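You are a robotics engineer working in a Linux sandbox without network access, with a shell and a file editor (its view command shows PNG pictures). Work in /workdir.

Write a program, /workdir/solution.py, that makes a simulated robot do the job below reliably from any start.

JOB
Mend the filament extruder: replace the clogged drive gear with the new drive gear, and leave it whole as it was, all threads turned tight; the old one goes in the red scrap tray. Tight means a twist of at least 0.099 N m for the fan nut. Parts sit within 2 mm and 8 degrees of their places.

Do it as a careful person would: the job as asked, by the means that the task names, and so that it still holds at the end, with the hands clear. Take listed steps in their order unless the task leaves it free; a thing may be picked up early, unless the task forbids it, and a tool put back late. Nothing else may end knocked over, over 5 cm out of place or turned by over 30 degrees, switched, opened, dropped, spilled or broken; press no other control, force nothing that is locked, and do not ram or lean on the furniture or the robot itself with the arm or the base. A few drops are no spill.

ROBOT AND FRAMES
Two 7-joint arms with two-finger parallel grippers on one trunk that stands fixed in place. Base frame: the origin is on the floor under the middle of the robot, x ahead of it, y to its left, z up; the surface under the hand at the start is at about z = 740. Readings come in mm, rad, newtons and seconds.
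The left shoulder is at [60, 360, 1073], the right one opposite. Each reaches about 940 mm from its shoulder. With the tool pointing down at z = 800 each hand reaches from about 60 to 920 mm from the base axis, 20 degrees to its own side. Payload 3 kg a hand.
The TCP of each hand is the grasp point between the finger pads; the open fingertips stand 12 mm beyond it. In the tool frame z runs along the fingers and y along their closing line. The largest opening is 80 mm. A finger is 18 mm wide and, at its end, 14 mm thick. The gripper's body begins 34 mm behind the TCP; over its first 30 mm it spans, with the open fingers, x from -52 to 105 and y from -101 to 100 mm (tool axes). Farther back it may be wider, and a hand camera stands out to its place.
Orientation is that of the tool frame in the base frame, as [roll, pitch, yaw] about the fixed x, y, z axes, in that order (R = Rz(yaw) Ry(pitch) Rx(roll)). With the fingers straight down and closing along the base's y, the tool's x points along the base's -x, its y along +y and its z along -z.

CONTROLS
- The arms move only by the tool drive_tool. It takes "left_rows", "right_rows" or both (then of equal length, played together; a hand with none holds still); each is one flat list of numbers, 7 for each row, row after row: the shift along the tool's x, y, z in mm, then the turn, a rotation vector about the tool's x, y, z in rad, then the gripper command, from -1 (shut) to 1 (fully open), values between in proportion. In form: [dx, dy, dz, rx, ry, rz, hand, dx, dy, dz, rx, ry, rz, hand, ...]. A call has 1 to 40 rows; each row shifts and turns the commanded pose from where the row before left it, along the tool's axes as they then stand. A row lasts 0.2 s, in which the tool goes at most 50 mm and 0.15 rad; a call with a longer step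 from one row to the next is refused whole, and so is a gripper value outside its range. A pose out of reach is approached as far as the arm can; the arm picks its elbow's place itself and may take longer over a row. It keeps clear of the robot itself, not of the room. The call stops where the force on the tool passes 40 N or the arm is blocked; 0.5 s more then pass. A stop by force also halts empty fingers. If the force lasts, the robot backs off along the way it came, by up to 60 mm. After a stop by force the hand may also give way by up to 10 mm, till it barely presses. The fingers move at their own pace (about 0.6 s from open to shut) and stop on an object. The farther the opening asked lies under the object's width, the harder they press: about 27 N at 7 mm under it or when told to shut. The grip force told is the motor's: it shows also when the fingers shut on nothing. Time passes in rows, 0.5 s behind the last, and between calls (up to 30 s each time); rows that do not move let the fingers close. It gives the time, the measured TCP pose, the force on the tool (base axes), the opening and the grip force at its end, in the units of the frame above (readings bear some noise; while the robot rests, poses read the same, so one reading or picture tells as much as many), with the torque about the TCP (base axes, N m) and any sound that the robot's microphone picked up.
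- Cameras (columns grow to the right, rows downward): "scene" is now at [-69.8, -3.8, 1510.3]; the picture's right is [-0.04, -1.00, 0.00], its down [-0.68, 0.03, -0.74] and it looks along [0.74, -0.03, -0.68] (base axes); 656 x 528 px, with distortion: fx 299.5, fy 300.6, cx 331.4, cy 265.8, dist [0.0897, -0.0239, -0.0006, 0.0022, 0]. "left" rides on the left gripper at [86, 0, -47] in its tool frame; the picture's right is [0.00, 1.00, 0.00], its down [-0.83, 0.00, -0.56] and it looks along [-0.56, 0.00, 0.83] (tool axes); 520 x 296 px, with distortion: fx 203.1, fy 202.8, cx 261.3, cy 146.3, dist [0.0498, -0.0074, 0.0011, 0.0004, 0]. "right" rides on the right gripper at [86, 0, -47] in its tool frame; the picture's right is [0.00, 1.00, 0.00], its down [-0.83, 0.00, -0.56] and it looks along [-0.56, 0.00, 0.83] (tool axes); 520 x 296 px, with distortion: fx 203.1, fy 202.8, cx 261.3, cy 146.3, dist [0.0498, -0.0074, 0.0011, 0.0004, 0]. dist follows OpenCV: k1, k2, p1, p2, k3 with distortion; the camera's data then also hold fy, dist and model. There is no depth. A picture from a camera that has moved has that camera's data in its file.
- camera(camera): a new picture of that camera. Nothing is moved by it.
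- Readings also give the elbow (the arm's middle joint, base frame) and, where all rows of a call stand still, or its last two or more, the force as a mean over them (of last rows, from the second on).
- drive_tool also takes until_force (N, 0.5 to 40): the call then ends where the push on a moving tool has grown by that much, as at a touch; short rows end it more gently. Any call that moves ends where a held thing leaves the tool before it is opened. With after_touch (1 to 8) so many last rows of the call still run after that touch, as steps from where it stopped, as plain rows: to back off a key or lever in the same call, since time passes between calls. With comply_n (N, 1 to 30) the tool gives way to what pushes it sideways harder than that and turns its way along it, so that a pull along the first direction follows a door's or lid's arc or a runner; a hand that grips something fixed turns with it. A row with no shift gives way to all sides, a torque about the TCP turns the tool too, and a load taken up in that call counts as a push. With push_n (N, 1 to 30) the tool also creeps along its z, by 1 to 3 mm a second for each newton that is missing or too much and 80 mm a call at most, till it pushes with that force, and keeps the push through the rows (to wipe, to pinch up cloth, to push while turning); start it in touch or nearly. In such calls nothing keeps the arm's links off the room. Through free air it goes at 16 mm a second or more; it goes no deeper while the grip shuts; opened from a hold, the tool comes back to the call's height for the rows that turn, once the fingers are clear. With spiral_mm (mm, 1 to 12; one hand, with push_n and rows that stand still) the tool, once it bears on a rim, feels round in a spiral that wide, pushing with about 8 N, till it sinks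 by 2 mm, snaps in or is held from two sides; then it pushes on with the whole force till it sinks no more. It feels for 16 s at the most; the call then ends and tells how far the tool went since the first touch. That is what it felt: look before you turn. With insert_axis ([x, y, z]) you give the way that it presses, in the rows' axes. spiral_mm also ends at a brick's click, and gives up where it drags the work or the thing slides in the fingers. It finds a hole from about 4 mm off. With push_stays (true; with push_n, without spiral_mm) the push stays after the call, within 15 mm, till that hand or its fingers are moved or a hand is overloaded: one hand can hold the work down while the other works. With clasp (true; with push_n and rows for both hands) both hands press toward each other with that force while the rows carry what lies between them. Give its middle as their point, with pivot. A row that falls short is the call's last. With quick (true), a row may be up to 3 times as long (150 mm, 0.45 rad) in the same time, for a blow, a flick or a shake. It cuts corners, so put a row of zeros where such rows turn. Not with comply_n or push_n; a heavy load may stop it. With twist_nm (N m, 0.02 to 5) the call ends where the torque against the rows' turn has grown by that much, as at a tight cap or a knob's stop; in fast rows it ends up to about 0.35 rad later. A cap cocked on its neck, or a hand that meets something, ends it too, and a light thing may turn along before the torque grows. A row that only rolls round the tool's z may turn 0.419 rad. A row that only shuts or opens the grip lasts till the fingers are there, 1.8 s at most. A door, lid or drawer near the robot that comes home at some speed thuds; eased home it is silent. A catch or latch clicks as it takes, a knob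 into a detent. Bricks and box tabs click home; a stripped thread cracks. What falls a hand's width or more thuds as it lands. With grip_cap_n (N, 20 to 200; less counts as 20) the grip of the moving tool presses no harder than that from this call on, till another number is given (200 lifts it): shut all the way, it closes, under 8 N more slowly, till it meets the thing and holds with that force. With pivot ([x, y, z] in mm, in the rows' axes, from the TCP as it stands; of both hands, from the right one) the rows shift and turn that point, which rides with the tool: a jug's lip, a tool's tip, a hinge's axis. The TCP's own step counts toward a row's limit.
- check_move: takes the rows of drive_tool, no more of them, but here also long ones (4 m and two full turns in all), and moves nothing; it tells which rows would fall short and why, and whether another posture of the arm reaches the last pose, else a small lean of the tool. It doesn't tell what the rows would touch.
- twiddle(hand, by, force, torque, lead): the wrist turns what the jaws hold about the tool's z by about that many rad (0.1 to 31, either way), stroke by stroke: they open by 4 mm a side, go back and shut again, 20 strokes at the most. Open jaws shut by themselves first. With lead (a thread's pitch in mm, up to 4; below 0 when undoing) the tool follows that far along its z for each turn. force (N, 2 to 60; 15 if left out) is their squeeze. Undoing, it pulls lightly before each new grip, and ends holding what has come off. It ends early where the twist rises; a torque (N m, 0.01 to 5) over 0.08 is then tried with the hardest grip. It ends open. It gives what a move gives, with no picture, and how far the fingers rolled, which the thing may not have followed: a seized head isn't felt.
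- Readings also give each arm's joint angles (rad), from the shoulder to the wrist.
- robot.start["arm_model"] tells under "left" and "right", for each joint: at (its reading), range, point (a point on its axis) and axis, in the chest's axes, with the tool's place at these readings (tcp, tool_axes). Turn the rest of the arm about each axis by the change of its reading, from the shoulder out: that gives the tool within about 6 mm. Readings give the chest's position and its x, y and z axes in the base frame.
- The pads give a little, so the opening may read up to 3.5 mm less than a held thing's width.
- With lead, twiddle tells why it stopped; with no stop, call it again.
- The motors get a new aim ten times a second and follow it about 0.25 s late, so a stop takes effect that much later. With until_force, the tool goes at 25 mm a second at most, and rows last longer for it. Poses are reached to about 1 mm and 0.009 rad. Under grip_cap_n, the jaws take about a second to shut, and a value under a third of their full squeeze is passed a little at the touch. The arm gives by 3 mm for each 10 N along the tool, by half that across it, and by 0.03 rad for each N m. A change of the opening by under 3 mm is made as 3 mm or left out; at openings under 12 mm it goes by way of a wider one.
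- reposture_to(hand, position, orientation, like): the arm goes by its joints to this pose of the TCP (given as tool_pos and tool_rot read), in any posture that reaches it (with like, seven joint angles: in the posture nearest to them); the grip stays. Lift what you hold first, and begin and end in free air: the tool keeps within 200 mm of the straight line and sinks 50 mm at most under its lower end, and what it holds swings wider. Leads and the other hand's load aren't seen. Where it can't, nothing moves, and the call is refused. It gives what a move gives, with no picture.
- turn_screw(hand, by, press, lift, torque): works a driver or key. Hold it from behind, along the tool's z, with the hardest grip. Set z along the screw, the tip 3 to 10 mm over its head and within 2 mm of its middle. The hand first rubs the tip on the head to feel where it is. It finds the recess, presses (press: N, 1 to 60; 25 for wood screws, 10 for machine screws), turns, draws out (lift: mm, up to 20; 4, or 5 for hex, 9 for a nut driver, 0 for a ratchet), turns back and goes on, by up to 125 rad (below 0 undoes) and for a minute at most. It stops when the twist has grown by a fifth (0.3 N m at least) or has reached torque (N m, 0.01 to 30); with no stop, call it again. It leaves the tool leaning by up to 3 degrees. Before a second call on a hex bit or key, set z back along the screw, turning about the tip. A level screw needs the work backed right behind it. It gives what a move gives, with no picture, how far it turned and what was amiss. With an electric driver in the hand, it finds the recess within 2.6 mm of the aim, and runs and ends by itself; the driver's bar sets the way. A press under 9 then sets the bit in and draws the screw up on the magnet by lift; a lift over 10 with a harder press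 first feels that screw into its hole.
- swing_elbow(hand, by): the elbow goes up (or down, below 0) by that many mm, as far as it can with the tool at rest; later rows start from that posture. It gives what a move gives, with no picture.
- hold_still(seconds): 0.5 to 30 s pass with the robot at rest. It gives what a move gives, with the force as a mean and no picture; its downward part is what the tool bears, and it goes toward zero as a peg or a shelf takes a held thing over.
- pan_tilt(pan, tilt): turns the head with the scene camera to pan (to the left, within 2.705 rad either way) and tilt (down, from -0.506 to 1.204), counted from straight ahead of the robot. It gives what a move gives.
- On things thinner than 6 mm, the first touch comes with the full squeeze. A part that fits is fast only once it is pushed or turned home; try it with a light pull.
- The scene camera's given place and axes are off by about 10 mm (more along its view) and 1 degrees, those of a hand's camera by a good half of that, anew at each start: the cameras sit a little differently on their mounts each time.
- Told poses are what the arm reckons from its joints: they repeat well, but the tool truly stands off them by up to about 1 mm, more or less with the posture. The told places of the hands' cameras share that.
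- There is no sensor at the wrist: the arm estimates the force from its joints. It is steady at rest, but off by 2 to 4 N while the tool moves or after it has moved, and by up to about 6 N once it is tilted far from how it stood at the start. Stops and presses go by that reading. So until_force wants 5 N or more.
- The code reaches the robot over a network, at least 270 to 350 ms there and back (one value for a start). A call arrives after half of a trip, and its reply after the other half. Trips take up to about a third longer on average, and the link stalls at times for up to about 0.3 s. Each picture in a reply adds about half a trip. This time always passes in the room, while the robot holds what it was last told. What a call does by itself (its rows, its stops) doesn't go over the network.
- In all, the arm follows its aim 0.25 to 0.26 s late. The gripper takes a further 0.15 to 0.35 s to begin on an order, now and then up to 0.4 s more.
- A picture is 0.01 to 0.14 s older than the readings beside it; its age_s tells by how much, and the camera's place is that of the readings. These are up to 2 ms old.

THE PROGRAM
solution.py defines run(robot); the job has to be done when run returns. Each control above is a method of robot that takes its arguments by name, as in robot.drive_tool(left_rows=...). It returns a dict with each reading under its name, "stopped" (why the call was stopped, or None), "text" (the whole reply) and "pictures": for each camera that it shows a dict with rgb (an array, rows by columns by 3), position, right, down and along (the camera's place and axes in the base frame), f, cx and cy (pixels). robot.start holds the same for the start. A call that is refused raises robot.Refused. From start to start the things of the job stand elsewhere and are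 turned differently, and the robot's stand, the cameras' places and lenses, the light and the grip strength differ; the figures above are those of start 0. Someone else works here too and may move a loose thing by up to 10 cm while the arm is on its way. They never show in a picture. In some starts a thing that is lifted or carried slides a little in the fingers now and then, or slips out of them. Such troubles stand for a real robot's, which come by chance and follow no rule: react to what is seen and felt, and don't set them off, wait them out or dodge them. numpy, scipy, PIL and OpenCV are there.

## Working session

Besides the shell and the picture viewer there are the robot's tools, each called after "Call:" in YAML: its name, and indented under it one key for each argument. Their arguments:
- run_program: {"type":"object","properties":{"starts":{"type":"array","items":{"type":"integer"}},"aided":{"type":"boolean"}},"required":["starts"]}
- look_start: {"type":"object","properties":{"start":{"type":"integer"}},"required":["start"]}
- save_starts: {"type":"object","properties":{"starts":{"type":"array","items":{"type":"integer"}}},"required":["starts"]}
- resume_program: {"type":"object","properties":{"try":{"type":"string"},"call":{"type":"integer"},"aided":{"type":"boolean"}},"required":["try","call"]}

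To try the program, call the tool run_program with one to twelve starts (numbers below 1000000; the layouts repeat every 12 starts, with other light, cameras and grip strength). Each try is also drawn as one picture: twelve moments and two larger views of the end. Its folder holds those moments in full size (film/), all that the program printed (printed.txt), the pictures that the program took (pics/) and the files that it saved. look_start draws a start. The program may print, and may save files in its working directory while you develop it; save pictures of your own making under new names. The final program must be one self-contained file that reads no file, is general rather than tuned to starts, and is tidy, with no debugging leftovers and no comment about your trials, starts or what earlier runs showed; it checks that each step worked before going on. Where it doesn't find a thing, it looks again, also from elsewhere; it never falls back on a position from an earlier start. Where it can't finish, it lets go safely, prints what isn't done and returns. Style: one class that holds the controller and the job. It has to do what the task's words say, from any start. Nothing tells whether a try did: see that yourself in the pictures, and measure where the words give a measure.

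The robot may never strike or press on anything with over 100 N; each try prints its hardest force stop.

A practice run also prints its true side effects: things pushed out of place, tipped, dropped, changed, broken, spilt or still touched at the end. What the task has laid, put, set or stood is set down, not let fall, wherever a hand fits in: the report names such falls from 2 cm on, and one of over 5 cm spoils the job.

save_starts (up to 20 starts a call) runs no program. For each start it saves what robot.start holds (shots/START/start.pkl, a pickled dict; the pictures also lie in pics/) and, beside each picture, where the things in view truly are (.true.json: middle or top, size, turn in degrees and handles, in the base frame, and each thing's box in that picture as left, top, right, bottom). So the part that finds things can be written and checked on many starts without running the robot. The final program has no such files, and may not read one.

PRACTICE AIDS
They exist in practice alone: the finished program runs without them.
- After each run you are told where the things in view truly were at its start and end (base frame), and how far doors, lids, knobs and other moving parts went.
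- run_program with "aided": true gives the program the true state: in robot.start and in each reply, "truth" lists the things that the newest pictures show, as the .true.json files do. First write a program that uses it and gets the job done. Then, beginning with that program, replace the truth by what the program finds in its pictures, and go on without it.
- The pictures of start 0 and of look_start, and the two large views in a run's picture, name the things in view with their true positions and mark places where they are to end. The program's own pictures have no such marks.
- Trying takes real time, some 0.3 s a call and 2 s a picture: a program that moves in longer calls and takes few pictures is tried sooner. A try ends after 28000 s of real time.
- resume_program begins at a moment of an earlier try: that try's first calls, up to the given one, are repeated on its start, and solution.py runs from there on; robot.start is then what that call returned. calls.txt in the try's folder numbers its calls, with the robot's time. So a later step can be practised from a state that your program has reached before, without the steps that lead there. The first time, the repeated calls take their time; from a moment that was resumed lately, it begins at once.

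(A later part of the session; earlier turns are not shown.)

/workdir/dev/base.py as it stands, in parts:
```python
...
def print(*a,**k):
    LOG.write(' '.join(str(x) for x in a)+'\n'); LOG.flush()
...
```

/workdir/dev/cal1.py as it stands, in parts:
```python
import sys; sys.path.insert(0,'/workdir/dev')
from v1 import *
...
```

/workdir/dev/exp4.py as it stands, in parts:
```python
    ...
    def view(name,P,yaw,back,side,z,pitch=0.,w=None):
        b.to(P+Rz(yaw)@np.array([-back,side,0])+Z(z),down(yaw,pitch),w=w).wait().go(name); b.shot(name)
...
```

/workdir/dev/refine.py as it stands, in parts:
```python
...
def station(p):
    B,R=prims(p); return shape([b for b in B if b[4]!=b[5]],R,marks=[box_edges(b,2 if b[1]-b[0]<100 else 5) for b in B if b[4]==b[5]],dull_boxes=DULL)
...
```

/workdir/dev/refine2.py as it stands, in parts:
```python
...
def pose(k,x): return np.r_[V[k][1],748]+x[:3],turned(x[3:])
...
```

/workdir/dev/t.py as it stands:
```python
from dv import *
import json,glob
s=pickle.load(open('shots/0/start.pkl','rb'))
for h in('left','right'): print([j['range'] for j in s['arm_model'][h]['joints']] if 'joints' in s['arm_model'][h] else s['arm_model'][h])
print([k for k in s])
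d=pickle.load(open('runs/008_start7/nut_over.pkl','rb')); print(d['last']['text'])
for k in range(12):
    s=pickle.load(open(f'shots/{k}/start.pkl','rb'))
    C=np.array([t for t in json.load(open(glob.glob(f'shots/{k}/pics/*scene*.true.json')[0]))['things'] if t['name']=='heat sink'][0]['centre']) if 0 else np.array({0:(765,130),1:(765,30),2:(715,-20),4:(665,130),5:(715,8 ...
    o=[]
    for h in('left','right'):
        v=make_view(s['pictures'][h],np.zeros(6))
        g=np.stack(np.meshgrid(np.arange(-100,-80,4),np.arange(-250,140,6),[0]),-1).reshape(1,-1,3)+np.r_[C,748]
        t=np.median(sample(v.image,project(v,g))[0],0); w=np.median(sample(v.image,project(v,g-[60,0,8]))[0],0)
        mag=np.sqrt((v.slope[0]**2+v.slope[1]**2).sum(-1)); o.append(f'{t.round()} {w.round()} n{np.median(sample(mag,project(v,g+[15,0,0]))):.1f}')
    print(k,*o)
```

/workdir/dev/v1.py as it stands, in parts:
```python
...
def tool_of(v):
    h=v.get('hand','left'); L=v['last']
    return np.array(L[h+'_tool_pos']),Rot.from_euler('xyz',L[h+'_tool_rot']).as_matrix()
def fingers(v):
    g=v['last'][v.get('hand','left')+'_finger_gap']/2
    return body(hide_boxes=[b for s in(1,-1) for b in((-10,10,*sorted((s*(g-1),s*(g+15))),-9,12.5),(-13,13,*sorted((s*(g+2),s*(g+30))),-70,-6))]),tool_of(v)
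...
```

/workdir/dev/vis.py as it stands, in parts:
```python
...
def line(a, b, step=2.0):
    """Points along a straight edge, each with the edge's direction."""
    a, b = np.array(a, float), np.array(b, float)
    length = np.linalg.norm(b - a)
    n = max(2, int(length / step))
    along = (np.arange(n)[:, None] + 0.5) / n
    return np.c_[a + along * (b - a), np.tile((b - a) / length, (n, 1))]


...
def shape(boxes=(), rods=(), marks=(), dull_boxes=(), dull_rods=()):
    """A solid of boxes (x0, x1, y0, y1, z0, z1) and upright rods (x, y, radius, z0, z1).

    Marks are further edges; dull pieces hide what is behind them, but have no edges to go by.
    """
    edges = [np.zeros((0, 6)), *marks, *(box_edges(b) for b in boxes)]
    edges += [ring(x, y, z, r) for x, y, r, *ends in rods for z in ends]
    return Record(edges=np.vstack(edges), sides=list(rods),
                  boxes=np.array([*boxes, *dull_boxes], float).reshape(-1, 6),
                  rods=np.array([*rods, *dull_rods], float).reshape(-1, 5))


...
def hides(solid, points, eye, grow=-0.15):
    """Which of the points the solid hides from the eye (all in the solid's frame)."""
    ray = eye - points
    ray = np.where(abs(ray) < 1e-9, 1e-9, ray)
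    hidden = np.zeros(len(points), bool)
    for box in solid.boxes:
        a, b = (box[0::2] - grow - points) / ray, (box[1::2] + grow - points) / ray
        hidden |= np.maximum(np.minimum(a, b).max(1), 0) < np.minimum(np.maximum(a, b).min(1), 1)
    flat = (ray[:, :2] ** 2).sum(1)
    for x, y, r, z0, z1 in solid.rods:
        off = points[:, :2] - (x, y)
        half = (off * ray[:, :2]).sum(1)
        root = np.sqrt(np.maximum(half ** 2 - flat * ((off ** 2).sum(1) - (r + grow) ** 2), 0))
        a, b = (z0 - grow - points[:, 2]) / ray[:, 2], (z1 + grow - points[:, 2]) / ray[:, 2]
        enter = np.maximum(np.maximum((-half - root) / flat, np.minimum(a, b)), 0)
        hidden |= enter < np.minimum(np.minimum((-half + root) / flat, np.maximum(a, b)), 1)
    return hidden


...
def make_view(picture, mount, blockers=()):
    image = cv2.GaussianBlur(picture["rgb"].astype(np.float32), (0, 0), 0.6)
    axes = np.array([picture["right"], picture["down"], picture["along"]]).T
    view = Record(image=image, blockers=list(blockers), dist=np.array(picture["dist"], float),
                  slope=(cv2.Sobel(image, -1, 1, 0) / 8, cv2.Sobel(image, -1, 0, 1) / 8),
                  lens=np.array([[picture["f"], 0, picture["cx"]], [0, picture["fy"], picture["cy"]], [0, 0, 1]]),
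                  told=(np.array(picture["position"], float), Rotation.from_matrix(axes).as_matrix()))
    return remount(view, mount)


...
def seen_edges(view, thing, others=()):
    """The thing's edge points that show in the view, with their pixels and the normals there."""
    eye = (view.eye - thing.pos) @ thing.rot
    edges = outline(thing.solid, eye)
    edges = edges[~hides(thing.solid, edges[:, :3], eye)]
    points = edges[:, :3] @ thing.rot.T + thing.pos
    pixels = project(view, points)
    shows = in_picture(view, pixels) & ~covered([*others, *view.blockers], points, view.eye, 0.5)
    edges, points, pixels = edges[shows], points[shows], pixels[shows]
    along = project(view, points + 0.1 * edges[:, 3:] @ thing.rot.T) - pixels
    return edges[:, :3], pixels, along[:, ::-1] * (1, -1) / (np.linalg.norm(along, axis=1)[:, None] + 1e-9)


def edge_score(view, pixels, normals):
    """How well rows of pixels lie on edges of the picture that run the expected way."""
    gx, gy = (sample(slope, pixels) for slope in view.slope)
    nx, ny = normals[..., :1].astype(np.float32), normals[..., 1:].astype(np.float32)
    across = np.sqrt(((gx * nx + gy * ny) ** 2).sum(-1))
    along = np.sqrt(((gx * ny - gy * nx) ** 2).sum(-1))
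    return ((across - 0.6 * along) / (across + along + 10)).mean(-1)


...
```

View /tmp/a.png

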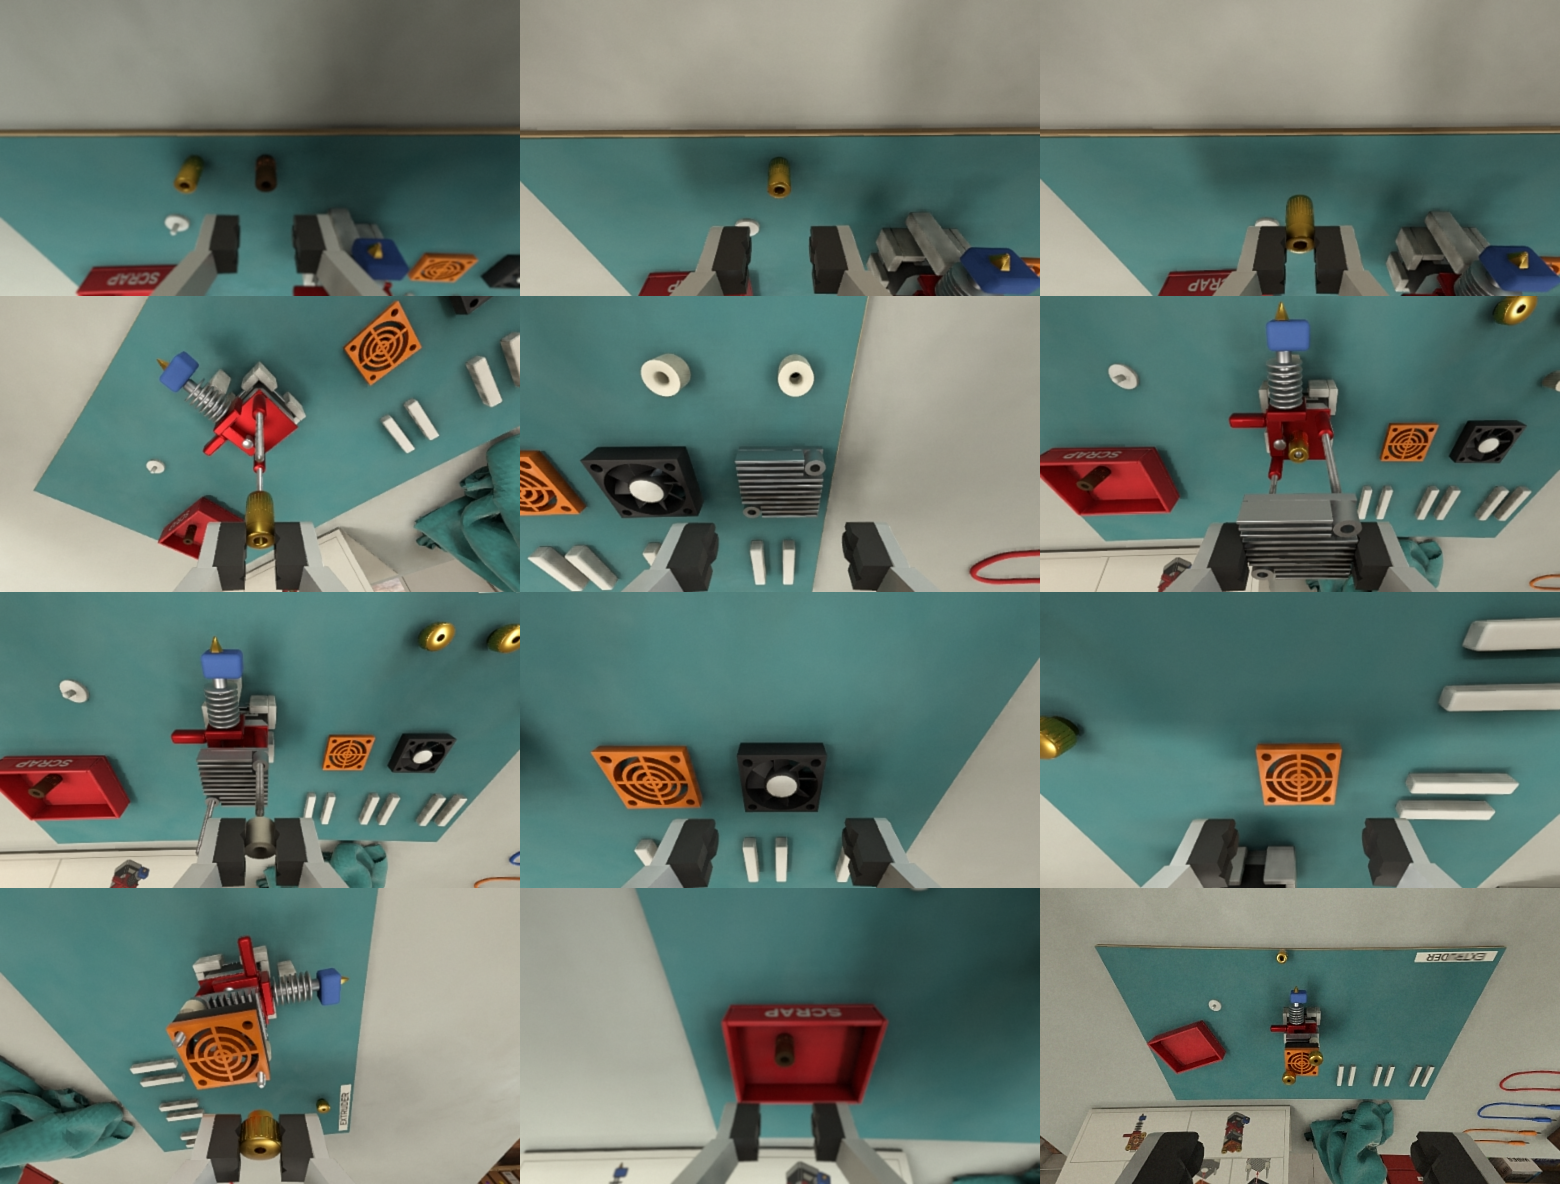

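```bash
mkdir -p /workdir/dev/old && cd /workdir/dev && mv exp*.py cal0.py cal1.py refine*.py v0.py v1.py t.py old/ && cp vis.py dv.py old/ && cat > p1.py <<'EOF'
"""Replaces the clogged drive gear of the filament extruder.

Edge models of the kit are fitted to the hand cameras' pictures. All places are kept in the
station's frame: origin on the board under the motor shaft, x away from the nozzle, z up (mm).
"""
from types import SimpleNamespace as Record

import cv2
import numpy as np
from numpy.linalg import norm
from scipy.ndimage import maximum_filter1d
from scipy.optimize import least_squares
from scipy.spatial.transform import Rotation

UP = np.array([0.0, 0.0, 1.0])
LEVEL = np.eye(3)
DOWN = np.diag([-1.0, 1.0, -1.0])


# ---------------------------------------------------------------- poses

def turned(vector):
    return Rotation.from_rotvec(vector).as_matrix()


def turn_of(rot):
    return Rotation.from_matrix(rot).as_rotvec()


def yawed(angle):
    return turned(UP * angle)


def wrapped(angle):
    return (angle + np.pi) % (2 * np.pi) - np.pi


def placed(pos=(0, 0, 0), rot=LEVEL, solid=None):
    return Record(pos=np.array(pos, float), rot=rot, solid=solid)


def moved(thing, pos, rot=None):
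    return Record(**{**vars(thing), "pos": np.array(pos, float), "rot": thing.rot if rot is None else rot})


def raised(thing, height):
    return moved(thing, thing.pos + UP * height)


def carried(frame, thing):
    """The thing, given in the frame's coordinates, in those that the frame is given in."""
    return moved(thing, frame.pos + frame.rot @ thing.pos, frame.rot @ thing.rot)


def within(frame, thing):
    """The thing in the frame's coordinates."""
    return moved(thing, (thing.pos - frame.pos) @ frame.rot, frame.rot.T @ thing.rot)


def inverse(frame):
    return within(frame, placed())


def spread(thing, points):
    return points @ thing.rot.T + thing.pos


def posed(stance):
    """The tool's pose for a stance: place, yaw, and tilt about x and y."""
    return placed(stance[:3], turned((*stance[4:6], 0)) @ yawed(stance[3]) @ DOWN)


# ---------------------------------------------------------------- shapes

def line(a, b, step=2.0):
    """Points along a straight edge, each with the edge's direction."""
    a, b = np.array(a, float), np.array(b, float)
    count = max(2, int(norm(b - a) / step))
    along = (np.arange(count)[:, None] + 0.5) / count
    return np.c_[a + along * (b - a), np.tile((b - a) / norm(b - a), (count, 1))]


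def ring(x, y, z, radius):
    count = max(12, int(radius) * 4)
    a = (np.arange(count) + 0.5) * 2 * np.pi / count
    return np.c_[x + radius * np.cos(a), y + radius * np.sin(a), np.full(count, z), -np.sin(a), np.cos(a), 0 * a]


def box_edges(box, step=2.0):
    low, high = box[0::2], box[1::2]
    edges = []
    for k in range(3):
        i, j = (k + 1) % 3, (k + 2) % 3
        if high[k] - low[k] > 2.5:
            for u in {low[i], high[i]}:
                for v in {low[j], high[j]}:
                    a, b = np.zeros(3), np.zeros(3)
                    a[[i, j, k]] = u, v, low[k] + 0.7
                    b[[i, j, k]] = u, v, high[k] - 0.7
                    edges.append(line(a, b, step))
    return np.vstack(edges)


def shape(boxes=(), rods=(), marks=(), dull_boxes=(), dull_rods=()):
    """A solid of boxes (x0, x1, y0, y1, z0, z1) and upright rods (x, y, radius, z0, z1).

    Marks are further edges. Dull pieces take up room, but have no edges to go by.
    """
    def rims(boxes, rods, step):
        return [np.zeros((0, 6)), *(box_edges(box, step) for box in boxes),
                *(ring(x, y, z, radius) for x, y, radius, *ends in rods for z in ends)]

    all_boxes, all_rods = [*boxes, *dull_boxes], [*rods, *dull_rods]
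    return Record(edges=np.vstack([*rims(boxes, rods, 2.0), *marks]), sides=list(rods),
                  boxes=np.array(all_boxes, float).reshape(-1, 6), rods=all_rods,
                  cloud=np.vstack(rims(all_boxes, all_rods, 5.0))[:, :3])


def outline(solid, eye):
    edges = [solid.edges]
    for x, y, radius, z0, z1 in solid.sides:
        distance = np.hypot(eye[0] - x, eye[1] - y)
        if distance > 1.5 * radius:
            for side in (-1, 1):
                a = np.arctan2(eye[1] - y, eye[0] - x) + side * np.arccos(radius / distance)
                u, v = x + radius * np.cos(a), y + radius * np.sin(a)
                edges.append(line((u, v, z0 + 0.7), (u, v, z1 - 0.7), 1.5))
    return np.vstack(edges)


def crossing(box, points, rays, grow):
    """Where the rays from the points enter and leave the box."""
    rays = np.where(abs(rays) < 1e-9, 1e-9, rays)
    a, b = (box[0::2] - grow - points) / rays, (box[1::2] + grow - points) / rays
    return np.minimum(a, b).max(1), np.maximum(a, b).min(1)


def hides(solid, points, eye, grow=-0.15):
    """Which of the points the solid hides from the eye (all in the solid's frame)."""
    rays = eye - points
    hidden = np.zeros(len(points), bool)
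    for box in solid.boxes:
        enter, leave = crossing(box, points, rays, grow)
        hidden |= np.maximum(enter, 0) < np.minimum(leave, 1)
    flat = (rays[:, :2] ** 2).sum(1) + 1e-9
    for x, y, radius, z0, z1 in solid.rods:
        off = points[:, :2] - (x, y)
        half = (off * rays[:, :2]).sum(1)
        root = np.sqrt(np.maximum(half ** 2 - flat * ((off ** 2).sum(1) - (radius + grow) ** 2), 0))
        enter, leave = crossing(np.array([z0, z1]), points[:, 2:], rays[:, 2:], grow)
        hidden |= np.maximum(enter, (-half - root) / flat).clip(0) < np.minimum(leave, (root - half) / flat).clip(max=1)
    return hidden


def covered(things, points, eye, grow):
    hidden = np.zeros(len(points), bool)
    for thing in things:
        hidden |= hides(thing.solid, (points - thing.pos) @ thing.rot, (eye - thing.pos) @ thing.rot, grow)
    return hidden


def finger_boxes(inner, outer):
    """The room that the fingers take up at openings from inner to outer."""
    return [(-width, width, *sorted((side * (inner / 2 + near), side * (outer / 2 + far))), back, front)
            for side in (-1, 1) for width, near, far, back, front in ((9.5, -0.5, 15, -9, 12.3), (13, 4, 27, -45, -6))]


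def lift_needed(boxes, pose, cloud, margin):
    """How far boxes that ride on the pose have to rise to be clear of the board and of the cloud."""
    points, up = (cloud - pose.pos) @ pose.rot, pose.rot[2]
    lifts = []
    for box in np.array(boxes, float):
        enter, leave = crossing(box, points, -up, margin)
        lowest = pose.pos[2] + np.minimum(box[0::2] * up, box[1::2] * up).sum()
        lifts.append(leave[enter < leave].max(initial=max(margin - 3, 0) - lowest))
    return max(lifts)


# ---------------------------------------------------------------- pictures

def make_view(picture):
    """A picture with its camera, posed as the robot tells it."""
    image = cv2.GaussianBlur(picture["rgb"].astype(np.float32), (0, 0), 0.6)
    axes = np.array([picture["right"], picture["down"], picture["along"]]).T
    return Record(image=image, slope=(cv2.Sobel(image, -1, 1, 0) / 8, cv2.Sobel(image, -1, 0, 1) / 8),
                  lens=np.array([[picture["f"], 0, picture["cx"]], [0, picture["fy"], picture["cy"]], [0, 0, 1]]),
                  dist=np.array(picture["dist"], float), pos=np.array(picture["position"], float), rot=turned(turn_of(axes)))


def corrected(view, error):
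    """The view shifted and turned along its own axes by the error of its camera's mount."""
    return moved(view, view.pos + view.rot @ error[:3], view.rot @ turned(error[3:]))


def project(view, points):
    local = (points - view.pos) @ view.rot
    depth = np.maximum(local[..., 2], 1.0)
    x, y = local[..., 0] / depth, local[..., 1] / depth
    k1, k2, p1, p2, k3 = view.dist
    r = np.minimum(x * x + y * y, 3.5)
    gain = 1 + r * (k1 + r * (k2 + r * k3))
    flat = np.stack([x * gain + 2 * p1 * x * y + p2 * (r + 2 * x * x),
                     y * gain + 2 * p2 * x * y + p1 * (r + 2 * y * y)], -1)
    return flat * np.diag(view.lens)[:2] + view.lens[:2, 2]


def on_level(view, pixels, z):
    flat = cv2.undistortPoints(np.array(pixels, float).reshape(-1, 1, 2), view.lens, view.dist).reshape(-1, 2)
    rays = np.c_[flat, np.ones(len(flat))] @ view.rot.T
    return view.pos + rays * (z - view.pos[2]) / np.minimum(rays[:, 2:], -1e-3)


def sample(image, pixels, mode=cv2.INTER_LINEAR):
    pixels = pixels.astype(np.float32)
    return cv2.remap(image, pixels[..., 0], pixels[..., 1], mode, borderMode=cv2.BORDER_REPLICATE)


def in_picture(view, pixels):
    height, width = view.image.shape[:2]
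    return (pixels > 2).all(-1) & (pixels < (width - 3, height - 3)).all(-1)


def seen_edges(view, thing, others):
    """The thing's edge points that show in the view, with their pixels and the normals there."""
    eye = within(thing, view).pos
    edges = outline(thing.solid, eye)
    edges = edges[~hides(thing.solid, edges[:, :3], eye)]
    points = spread(thing, edges[:, :3])
    pixels = project(view, points)
    shows = in_picture(view, pixels) & ~covered(others, points, view.pos, 0.5)
    points, pixels = points[shows], pixels[shows]
    along = project(view, points + 0.1 * edges[shows, 3:] @ thing.rot.T) - pixels
    return points, pixels, along[:, ::-1] * (1, -1) / (norm(along, axis=1)[:, None] + 1e-9)


def edge_score(view, pixels, normals):
    """How well rows of pixels lie on edges of the picture that run the expected way."""
    gx, gy = (sample(slope, pixels) for slope in view.slope)
    nx, ny = normals[:, :1].astype(np.float32), normals[:, 1:].astype(np.float32)
    across, along = norm(gx * nx + gy * ny, axis=-1), norm(gx * ny - gy * nx, axis=-1)
    return ((across - 0.6 * along) / (across + along + 10)).mean(-1)


def nearest_edges(view, pixels, normals, reach):
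    """How far along each normal the picture has an edge, and how much that is worth."""
    steps = np.arange(-reach - 1, reach + 1.01, 0.5)
    track = pixels[:, None] + steps[:, None] * normals[:, None]
    aside = (normals[:, ::-1] * (0.8, -0.8))[:, None]
    colours = sum(sample(view.image, track + k * aside, cv2.INTER_CUBIC) for k in (-1, 0, 1)) / 3
    slope = norm(colours[:, 2:] - colours[:, :-2], axis=2)
    before, peak, after, steps = slope[:, :-2], slope[:, 1:-1], slope[:, 2:], steps[2:-2]
    merit = (peak >= before) * (peak >= after) * np.minimum(peak, 60) * np.exp(-(steps / reach) ** 2)
    best = np.arange(len(pixels)), merit.argmax(1)
    bend = np.minimum(before[best] - 2 * peak[best] + after[best], -1e-6)
    weight = np.clip((peak[best] - 3) / 15, 0, 1) * (merit[best] > 0)
    return np.where(weight > 0, steps[best[1]] + 0.25 * (before[best] - after[best]) / bend, 0), weight


def search(view, thing, others, span, step=0.7, turns=(0.0,), axes=LEVEL):
    """The thing shifted along the first two axes and turned about the third, as it fits the picture best."""
    steps = np.arange(-round(span / step), round(span / step) + 1) * step
    shifts = np.array([(x, y, 0) for x in steps for y in steps]) @ axes.T
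    best, score = thing, -1.0
    for turn in turns:
        trial = moved(thing, thing.pos, turned(axes[:, 2] * turn) @ thing.rot)
        points, _, normals = seen_edges(view, trial, others)
        if len(points) > 12:
            some = slice(None, None, 1 + len(points) // 200)
            scores = edge_score(view, project(view, points[some] + shifts[:, None]), normals[some])
            if scores.max() > score:
                best, score = moved(trial, trial.pos + shifts[scores.argmax()]), scores.max()
    return best


def refine(view, thing, others, slack, axes=LEVEL, reaches=(2.0, 1.5, 1.2)):
    """Pulls the thing's edges onto the picture's; slack is how far it may shift and turn along the axes."""
    change, prior, fit = np.zeros(6), 1 / np.square(slack), moved(thing, thing.pos)
    points, pixels, normals = seen_edges(view, fit, others)
    for reach in reaches:
        if len(points) > 12:
            miss, weight = nearest_edges(view, pixels, normals, reach)
            pull = np.stack([((project(view, points + 0.01 * e) - pixels) * normals).sum(1) for e in LEVEL], 1)
            slopes, step = 100 * np.c_[pull @ axes, np.cross(points - fit.pos, pull) @ axes], np.zeros(6)
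            for _ in range(6):
                trusted = slopes.T * weight / (1 + ((miss - slopes @ step) / (reach / 3)) ** 2)
                step = np.linalg.solve(trusted @ slopes + np.diag(prior), trusted @ miss - prior * change)
            change += step
            fit = moved(thing, thing.pos + axes @ change[:3], turned(axes @ change[3:]) @ thing.rot)
            points, pixels, normals = seen_edges(view, fit, others)
    fit.pixels = pixels
    fit.score = float(edge_score(view, pixels[None], normals)[0]) if len(points) > 12 else -1.0
    return fit


def tinted(colours, tint):
    r, g, b = np.moveaxis(colours, -1, 0)
    return {"orange": lambda: (r > 1.4 * g) & (g > 1.4 * b) & (g > 0.3 * r) & (r > 50),
            "brass": lambda: (r > 1.5 * b) & (g > 1.4 * b) & (g > 0.55 * r),
            "brown": lambda: (r > 1.15 * g) & (r > 1.3 * b),
            "red": lambda: (r > 2 * g) & (r > 1.8 * b) & (g < 1.5 * b + 5),
            "blue": lambda: (b > 1.45 * r) & (b > 1.25 * g),
            "teal": lambda: (g > 1.2 * r) & (b > 1.15 * r) & (b < 1.2 * g),
            "grey": lambda: np.ptp(colours, axis=-1) < 0.22 * colours.max(-1) + 5}[tint]()


def share(view, pixels, tint, scales=(0.2, 0.4, 0.55, 0.7, 0.85)):
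    """How much of the area that the pixels outline has the tint."""
    middle = pixels.mean(0)
    return tinted(sample(view.image, middle + np.multiply.outer(scales, pixels - middle)), tint).mean()


def patches(mask, least):
    """The pixels of each connected patch of the mask."""
    joined = cv2.morphologyEx(mask.astype(np.uint8), cv2.MORPH_CLOSE, np.ones((3, 3), np.uint8))
    count, labels, stats, _ = cv2.connectedComponentsWithStats(joined)
    return [np.argwhere(labels == k)[:, ::-1].astype(float) for k in range(1, count) if stats[k, 4] >= least]


# ---------------------------------------------------------------- the kit

BOARD_HEIGHT = 748.0
STUDS = ((-15.5, 15.5), (15.5, -15.5))
STUD_TOP, SHAFT_TOP, NUT_PERCH, MAT = 106.0, 60.0, 103.3, 0.55
MAT_BOX = (-108.4, 187.8, -257.8, 257.8, MAT, MAT)
LABEL = (-105, -92.5, 149.6, 250.2, MAT, MAT)
CORNERS = [(a, b) for a in (1, -1) for b in (1, -1)]
RAILS = [(90.3, 140.3, y - 4, y + 4, MAT, 7.4) for y in (74, 96, 144, 166, 214, 236)]
CRADLE = [(*sorted((a * x0, a * x1)), *sorted((b * y0, b * y1)), MAT, 21.8) for a, b in CORNERS
          for x0, x1, y0, y1 in ((7.7, 27.4, 21.8, 27.4), (21.8, 27.4, 7.7, 21.8))]
STATION = shape(
    boxes=[*CRADLE, *RAILS, (-26.7, -21.3, -17.7, 4.6, 40, 55.8), (-19.4, 10.1, -19.7, -10.9, 40, 48.7),
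           (-45.9, -34.1, -12.7, 0.7, MAT, 38), (-69.6, -58.1, -13.4, 5.5, 39.4, 53.2), (-19.1, -12.8, -42.2, -20, 41.1, 48.6)],
    rods=[(-30, -130, 8.8, MAT, 3.0), *((x, y, *rod) for x, y in STUDS for rod in ((4.3, 40, 63), (1.7, 63, 103.5)))],
    marks=[box_edges(MAT_BOX, 6), box_edges(LABEL, 4), box_edges((-21, 21, -21, 21, 39.4, 39.4))],
    dull_boxes=[(-20.6, 20.6, -20.6, 20.6, 0, 39.3), (-54, -26.8, -15, 1.5, 39, 56), (-59, -54, -10, -4, 44, 50),
                (-77, -69.7, -10, -4, 43, 50)],
    dull_rods=[(-30, -130, 2.5, 3, 14), (0, 0, 2.5, 40, SHAFT_TOP), *((x, y, 1.5, 103.5, STUD_TOP) for x, y in STUDS)])
BACKDROP = line((205, -300, 170), (205, 300, 170), 10)[:, :3]
GRILLE = np.vstack([ring(0, 0, 5, radius) for radius in (17.2, 13.7, 11.7, 9.2, 7.2, 4.7)])
GUARD = shape([(-20, 20, -20, 20, 0, 5)],
              marks=[GRILLE[(abs(GRILLE[:, :2]) > 1.4).all(1)], *(ring(15.5 * a, 15.5 * b, 5, 2.15) for a, b in CORNERS)])
FAN = shape([(-20, 20, -20, 20, 0, 10)],
            marks=[*(ring(0, 0, 10, radius) for radius in (7.3, 7.3, 18)), *(ring(15.5 * a, 15.5 * b, 10, 2.3) for a, b in CORNERS)])
SINK = shape([(-19.9, -11, -20, 10.5, 0, 11), (11, 19.9, -10.5, 20, 0, 11)], rods=[(x, y, 4.6, 3, 11) for x, y in STUDS],
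             marks=[*(ring(x, y, 11, 2.3) for x, y in STUDS * 2), box_edges((-20, 20, -20, 20, 0, 0))],
             dull_boxes=[(-11, 11, -20, 20, 0, 11), (-20, 20, -20, 20, 0, 3)])
SPACER = shape(rods=[(0, 0, 6, 0, 10)], marks=[ring(0, 0, 10, 2.3)])
NUT = shape(rods=[(0, 0, 7.9, 4, 12.4), (0, 0, 5, 0, 4)], marks=[ring(0, 0, 13, 2.1)] * 2)
GEAR = shape(rods=[(0, 0, 5.9, 0, 20.8)], marks=[ring(0, 0, 21, 2.7)] * 2)
TRAY = shape(marks=[box_edges((-45, 45, -35, 35, 0, 22), 4), box_edges((-41, 41, -31, 31, 4, 22), 4)],
             dull_boxes=[(-45, 45, -35, 35, 0, 4), (-45, -41, -35, 35, 0, 22), (41, 45, -35, 35, 0, 22),
                         (-45, 45, -35, -31, 0, 22), (-45, 45, 31, 35, 0, 22)])
WHOLE = Record(**{**vars(STATION), "edges": np.vstack([STATION.edges, GUARD.edges + (0, 0, 94, 0, 0, 0)]),
                  "boxes": np.vstack([STATION.boxes, [(-20, 20, -20, 20, 63, 74), (-20, 20, -20, 20, 84, 99)]]),
                  "rods": [*STATION.rods, *((x, y, *rod) for x, y in STUDS for rod in ((6, 74, 84), (8, 99, 113)))]})


def spot_station(view):
    """The whole extruder's rough pose in a view, by the guard's orange and the heater block's blue."""
    found = []
    for guard in patches(tinted(view.image, "orange"), 40):
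        top = on_level(view, guard, BOARD_HEIGHT + 99).mean(0)
        for block in patches(tinted(view.image, "blue"), 10):
            away = (top - on_level(view, block, BOARD_HEIGHT + 50).mean(0))[:2]
            if abs(norm(away) - 64) < 25 and share(view, block, "teal", (3, 4, 5)) > 0.2:
                found.append((len(guard) * len(block), top - UP * 99, np.arctan2(away[1], away[0]) - 0.06))
    if not found:
        return None
    _, pos, yaw = max(found, key=lambda pair: pair[0])
    return placed(pos, yawed(yaw), WHOLE)


def register(view, guess, others, span):
    """The station's pose as the view has it, from a guess that may be off by the span."""
    fits = []
    for nearer in np.arange(-2, 3) * span if span > 3 else [0]:
        trial = moved(guess, guess.pos - nearer * view.rot[:, 2])
        trial = search(view, trial, others, span, 1.3, np.linspace(-0.02, 0.02, 9) * span)
        fits.append(refine(view, trial, others, (5, 5, 5, 0.02, 0.02, 0.04), reaches=(5, 4, 3, 2, 1.5, 1.2)))
    return max(fits, key=lambda fit: fit.score)


def solve_mount(shots, station, slack):
    """The mount's error and the station's pose that agree best with shots (told view, station in the camera's frame)."""
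    corners = np.array([(60 * a, 60 * b, z) for a, b in CORNERS for z in (0, 110)], float)

    def shifted(values):
        return moved(station, station.pos + values[6:9], turned(values[9:]) @ station.rot)

    def misses(values):
        true = spread(shifted(values), corners)
        gaps = [spread(carried(corrected(view, values[:6]), seen), corners) - true for view, seen in shots]
        return np.r_[np.ravel(gaps), values / scale]

    scale = np.r_[5, 5, 12, 0.015, 0.015, 0.015, slack]
    values = least_squares(misses, np.zeros(12), x_scale=scale, loss="soft_l1").x
    return values[:6], shifted(values)


def strays(view, known):
    """The outlines, as pixels, of whatever lies on or near the mat and is none of the known things."""
    rows, columns = np.nonzero(norm(np.concatenate(view.slope, -1), axis=-1) > 8)
    points = on_level(view, np.c_[columns, rows], 0)

    def inside(box, grow):
        return ((points[:, :2] > np.subtract(box[0:4:2], grow)) & (points[:, :2] < np.add(box[1:4:2], grow))).all(1)

    odd = inside((-330, 186, -380, 350), 0) & (inside(MAT_BOX, -4) | ~inside(MAT_BOX, 11)) & ~inside(LABEL, 4)
    odd[odd] = ~covered(known, points[odd], view.pos, 3.0)
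    mask = np.zeros(view.image.shape[:2], bool)
    mask[rows[odd], columns[odd]] = True
    return patches(mask, 20)
EOF
cat > dv.py <<'EOF'
import sys,pickle; sys.path.insert(0,'/workdir/dev')
from p1 import *
np.set_printoptions(precision=2,suppress=True,linewidth=170)
def load(f,hand=None):
    d=pickle.load(open(f,'rb')); L=d['last']; h=hand or d.get('cam','left')
    v=make_view(d['pic']); v.rgb=d['pic']['rgb']; v.truth=d.get('truth'); g=L[h+'_finger_gap']
    v.tool=placed(L[h+'_tool_pos'],Rotation.from_euler('xyz',L[h+'_tool_rot']).as_matrix(),shape(dull_boxes=finger_boxes(g,g)))
    return v
def draw(v,things,sc=3,c=None,size=(600,700),hide=(),text=''):
    rgb=getattr(v,'rgb',None)
    if rgb is None: rgb=v.image.clip(0,255).astype(np.uint8)
    if c is None: M=np.array([[sc,0,0],[0,sc,0.]]); size=(int(rgb.shape[1]*sc),int(rgb.shape[0]*sc))
    else:
        c=project(v,np.array(c,float)); M=np.array([[sc,0,size[0]/2-sc*c[0]],[0,sc,size[1]/2-sc*c[1]]])
    im=cv2.warpAffine(rgb,M,size,flags=cv2.INTER_CUBIC)
    for k,t in enumerate(things):
        for q in seen_edges(v,t,[*things[:k],*things[k+1:],*hide])[1]: cv2.circle(im,tuple(np.round((q*sc+M[:,2])*16).astype(int)),10,(0,255,0) if k%2 else (255,255,0),-1,cv2.LINE_AA,4)
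    cv2.putText(im,text,(4,14),0,0.5,(0,0,0),3); cv2.putText(im,text,(4,14),0,0.5,(255,255,255),1)
    return im
def sheet(ims,cols,out='/tmp/a.png'):
    ims=list(ims)+[ims[0]*0]*(-len(ims)%cols)
    cv2.imwrite(out,np.vstack([np.hstack(ims[i:i+cols]) for i in range(0,len(ims),cols)])[:,:,::-1])
EOF
cat > t1.py <<'EOF'
from dv import *
import json,time
for s in range(12):
    d=pickle.load(open(f'/workdir/shots/{s}/start.pkl','rb'))
    T=[t for t in json.load(open(f'/workdir/shots/{s}/pics/000_scene.true.json'))['things']+json.load(open(f'/workdir/shots/{s}/pics/000_left.true.json'))['things'] if 'guard' in t['name']][0]['centre']
    o=[]
    for h in('left','right'):
        v=make_view(d['pictures'][h]); g=spot_station(v)
        o.append(None if g is None else ((g.pos-T)[:2].round(0),round(turn_of(g.rot)[2],2)))
    print(s,o,d['left_tool_pos'],d['right_tool_pos'])
cal=pickle.load(open('cal.pkl','rb'))
for s,h,names in [(s,'left',['v%d'%i for i in range(7)]) for s in(0,1,2,7)]+[(s,'right',['w0','w1','w2','w3']) for s in(0,1,2,7)]:
    shots=[]; m=np.zeros(6); st=None; t=time.time(); sc=[]
    for n in names:
        raw=load(f'/workdir/runs/004_start{s}/{n}.pkl',h); v=corrected(raw,m)
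        if st is None: st=spot_station(v); 
        if st is None: continue
        f=register(v,st,[raw.tool],9 if not shots else 3); sc.append(round(f.score,2))
        if f.score>0.33: shots.append((raw,within(v,f))); m,st=solve_mount(shots,placed((*f.pos[:2],748),yawed(turn_of(f.rot)[2]),WHOLE),(30,30,.2,.001,.001,.1))
    print(s,h,sc,m[:3],m[3:]*1e3,st.pos,turn_of(st.rot)*1e3,round(time.time()-t,1)); 
    if h=='left': print('   old',cal[s][:3],cal[s][3:6]*1e3,cal[s][6:8])
EOF
python t1.py
```

```text
0 [(array([  7., -10.]), np.float64(-0.06)), (array([-9., -4.]), np.float64(-0.04))] [497.1, 251.2, 1121.2] [544.5, -98.1, 1113.4]
1 [(array([-20.,   7.]), np.float64(-0.03)), (array([4., 0.]), np.float64(-0.01))] [560.5, 246.1, 1033.2] [555.4, -282.6, 1050.3]
2 [(array([-1., -2.]), np.float64(-0.03)), (array([-8., -6.]), np.float64(0.02))] [611.7, 255.5, 1031.0] [610.5, -280.1, 1045.1]
3 [(array([-3., -2.]), np.float64(-0.05)), (array([ 6., -5.]), np.float64(-0.0))] [603.3, 283.9, 1093.3] [560.1, -217.4, 1065.2]
4 [(array([-13.,  -1.]), np.float64(0.0)), (array([-4.,  5.]), np.float64(-0.0))] [496.9, 320.1, 1051.5] [556.3, -210.8, 1087.2]
5 [(array([-3., -2.]), np.float64(-0.04)), (array([ -5., -17.]), np.float64(-0.01))] [553.1, 284.7, 1062.8] [618.8, -231.1, 1113.6]
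6 [(array([-10.,  11.]), np.float64(-0.01)), (array([-10.,  -8.]), np.float64(0.0))] [494.5, 234.2, 1105.0] [589.3, -211.5, 1030.8]
7 [(array([ -4., -10.]), np.float64(-0.03)), (array([-8.,  1.]), np.float64(-0.03))] [531.7, 246.7, 1095.0] [478.8, -214.6, 1103.4]
8 [(array([-6., -6.]), np.float64(-0.05)), (array([-11.,   2.]), np.float64(0.02))] [546.0, 264.0, 1020.7] [596.2, -242.9, 1036.5]
9 [(array([-5., -4.]), np.float64(-0.05)), (array([-3., -6.]), np.float64(0.01))] [486.6, 291.2, 1041.8] [577.1, -184.4, 1077.6]
10 [(array([-0., -7.]), np.float64(-0.07)), (array([ -7., -27.]), np.float64(-0.16))] [593.4, 303.1, 1113.2] [615.5, -311.1, 1041.8]
11 [(array([-7.,  5.]), np.float64(0.02)), (array([-5., -5.]), np.float64(-0.0))] [454.0, 343.1, 1064.2] [550.2, -118.8, 1089.5]
0 left [0.58, 0.62, 0.59, 0.59, 0.6, 0.63, 0.64] [-2.9  -1.07 19.11] [ 3.73  8.93 -1.83] [765.4  129.46 748.  ] [-0.05 -0.04  0.94] 3.2
   old [-3.07 -1.52 19.01] [ 0.86  9.82 -0.71] [765.34 129.35]
1 left [0.52, 0.58, 0.58, 0.52, 0.58, 0.63, 0.59] [-0.34  4.83 -5.34] [-8.39  1.22  1.95] [765.29  29.76 748.  ] [0.14 0.39 2.53] 3.0
   old [-0.56  4.23 -6.13] [-11.49   2.59   1.69] [765.36  29.72]
2 left [0.54, 0.58, 0.57, 0.54, 0.58, 0.61, 0.62] [ 1.06 -3.6  -2.19] [-9.46 11.47 -7.78] [716.03 -19.56 748.  ] [-0.23 -0.43  3.92] 3.1
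   old [ 0.95 -4.13 -2.76] [-12.11  11.66  -7.81] [715.96 -19.67]
7 left [0.57, 0.6, 0.59, 0.56, 0.6, 0.64, 0.65] [ 0.18  1.26 13.01] [-3.75  8.32  1.54] [714.47  29.83 748.  ] [ 0.37 -0.32  1.44] 3.1
   old [ 0.44  0.82 12.55] [-6.34  7.1   4.19] [714.41  29.74]
0 right [0.45, 0.48, 0.51, 0.53] [ 0.6   3.39 -0.35] [ 2.41  0.31 -5.16] [763.   131.06 748.  ] [0.   0.06 3.04] 2.2
1 right [0.46, 0.48, 0.51, 0.51] [-3.12 -5.96 -1.28] [-0.58  4.7  -8.98] [763.59  31.08 748.  ] [0.22 0.04 1.01] 2.2
2 right [0.46, 0.53, 0.44, 0.51] [-5.14  1.74 -1.27] [10.06  9.73 16.2 ] [713.86 -20.44 748.  ] [0.26 0.17 4.19] 2.2
7 right [0.44, 0.46, 0.51, 0.49] [-1.34  3.31  2.36] [ 2.86 -2.64  0.71] [715.48  31.52 748.  ] [0.12 0.03 1.61] 2.1
```

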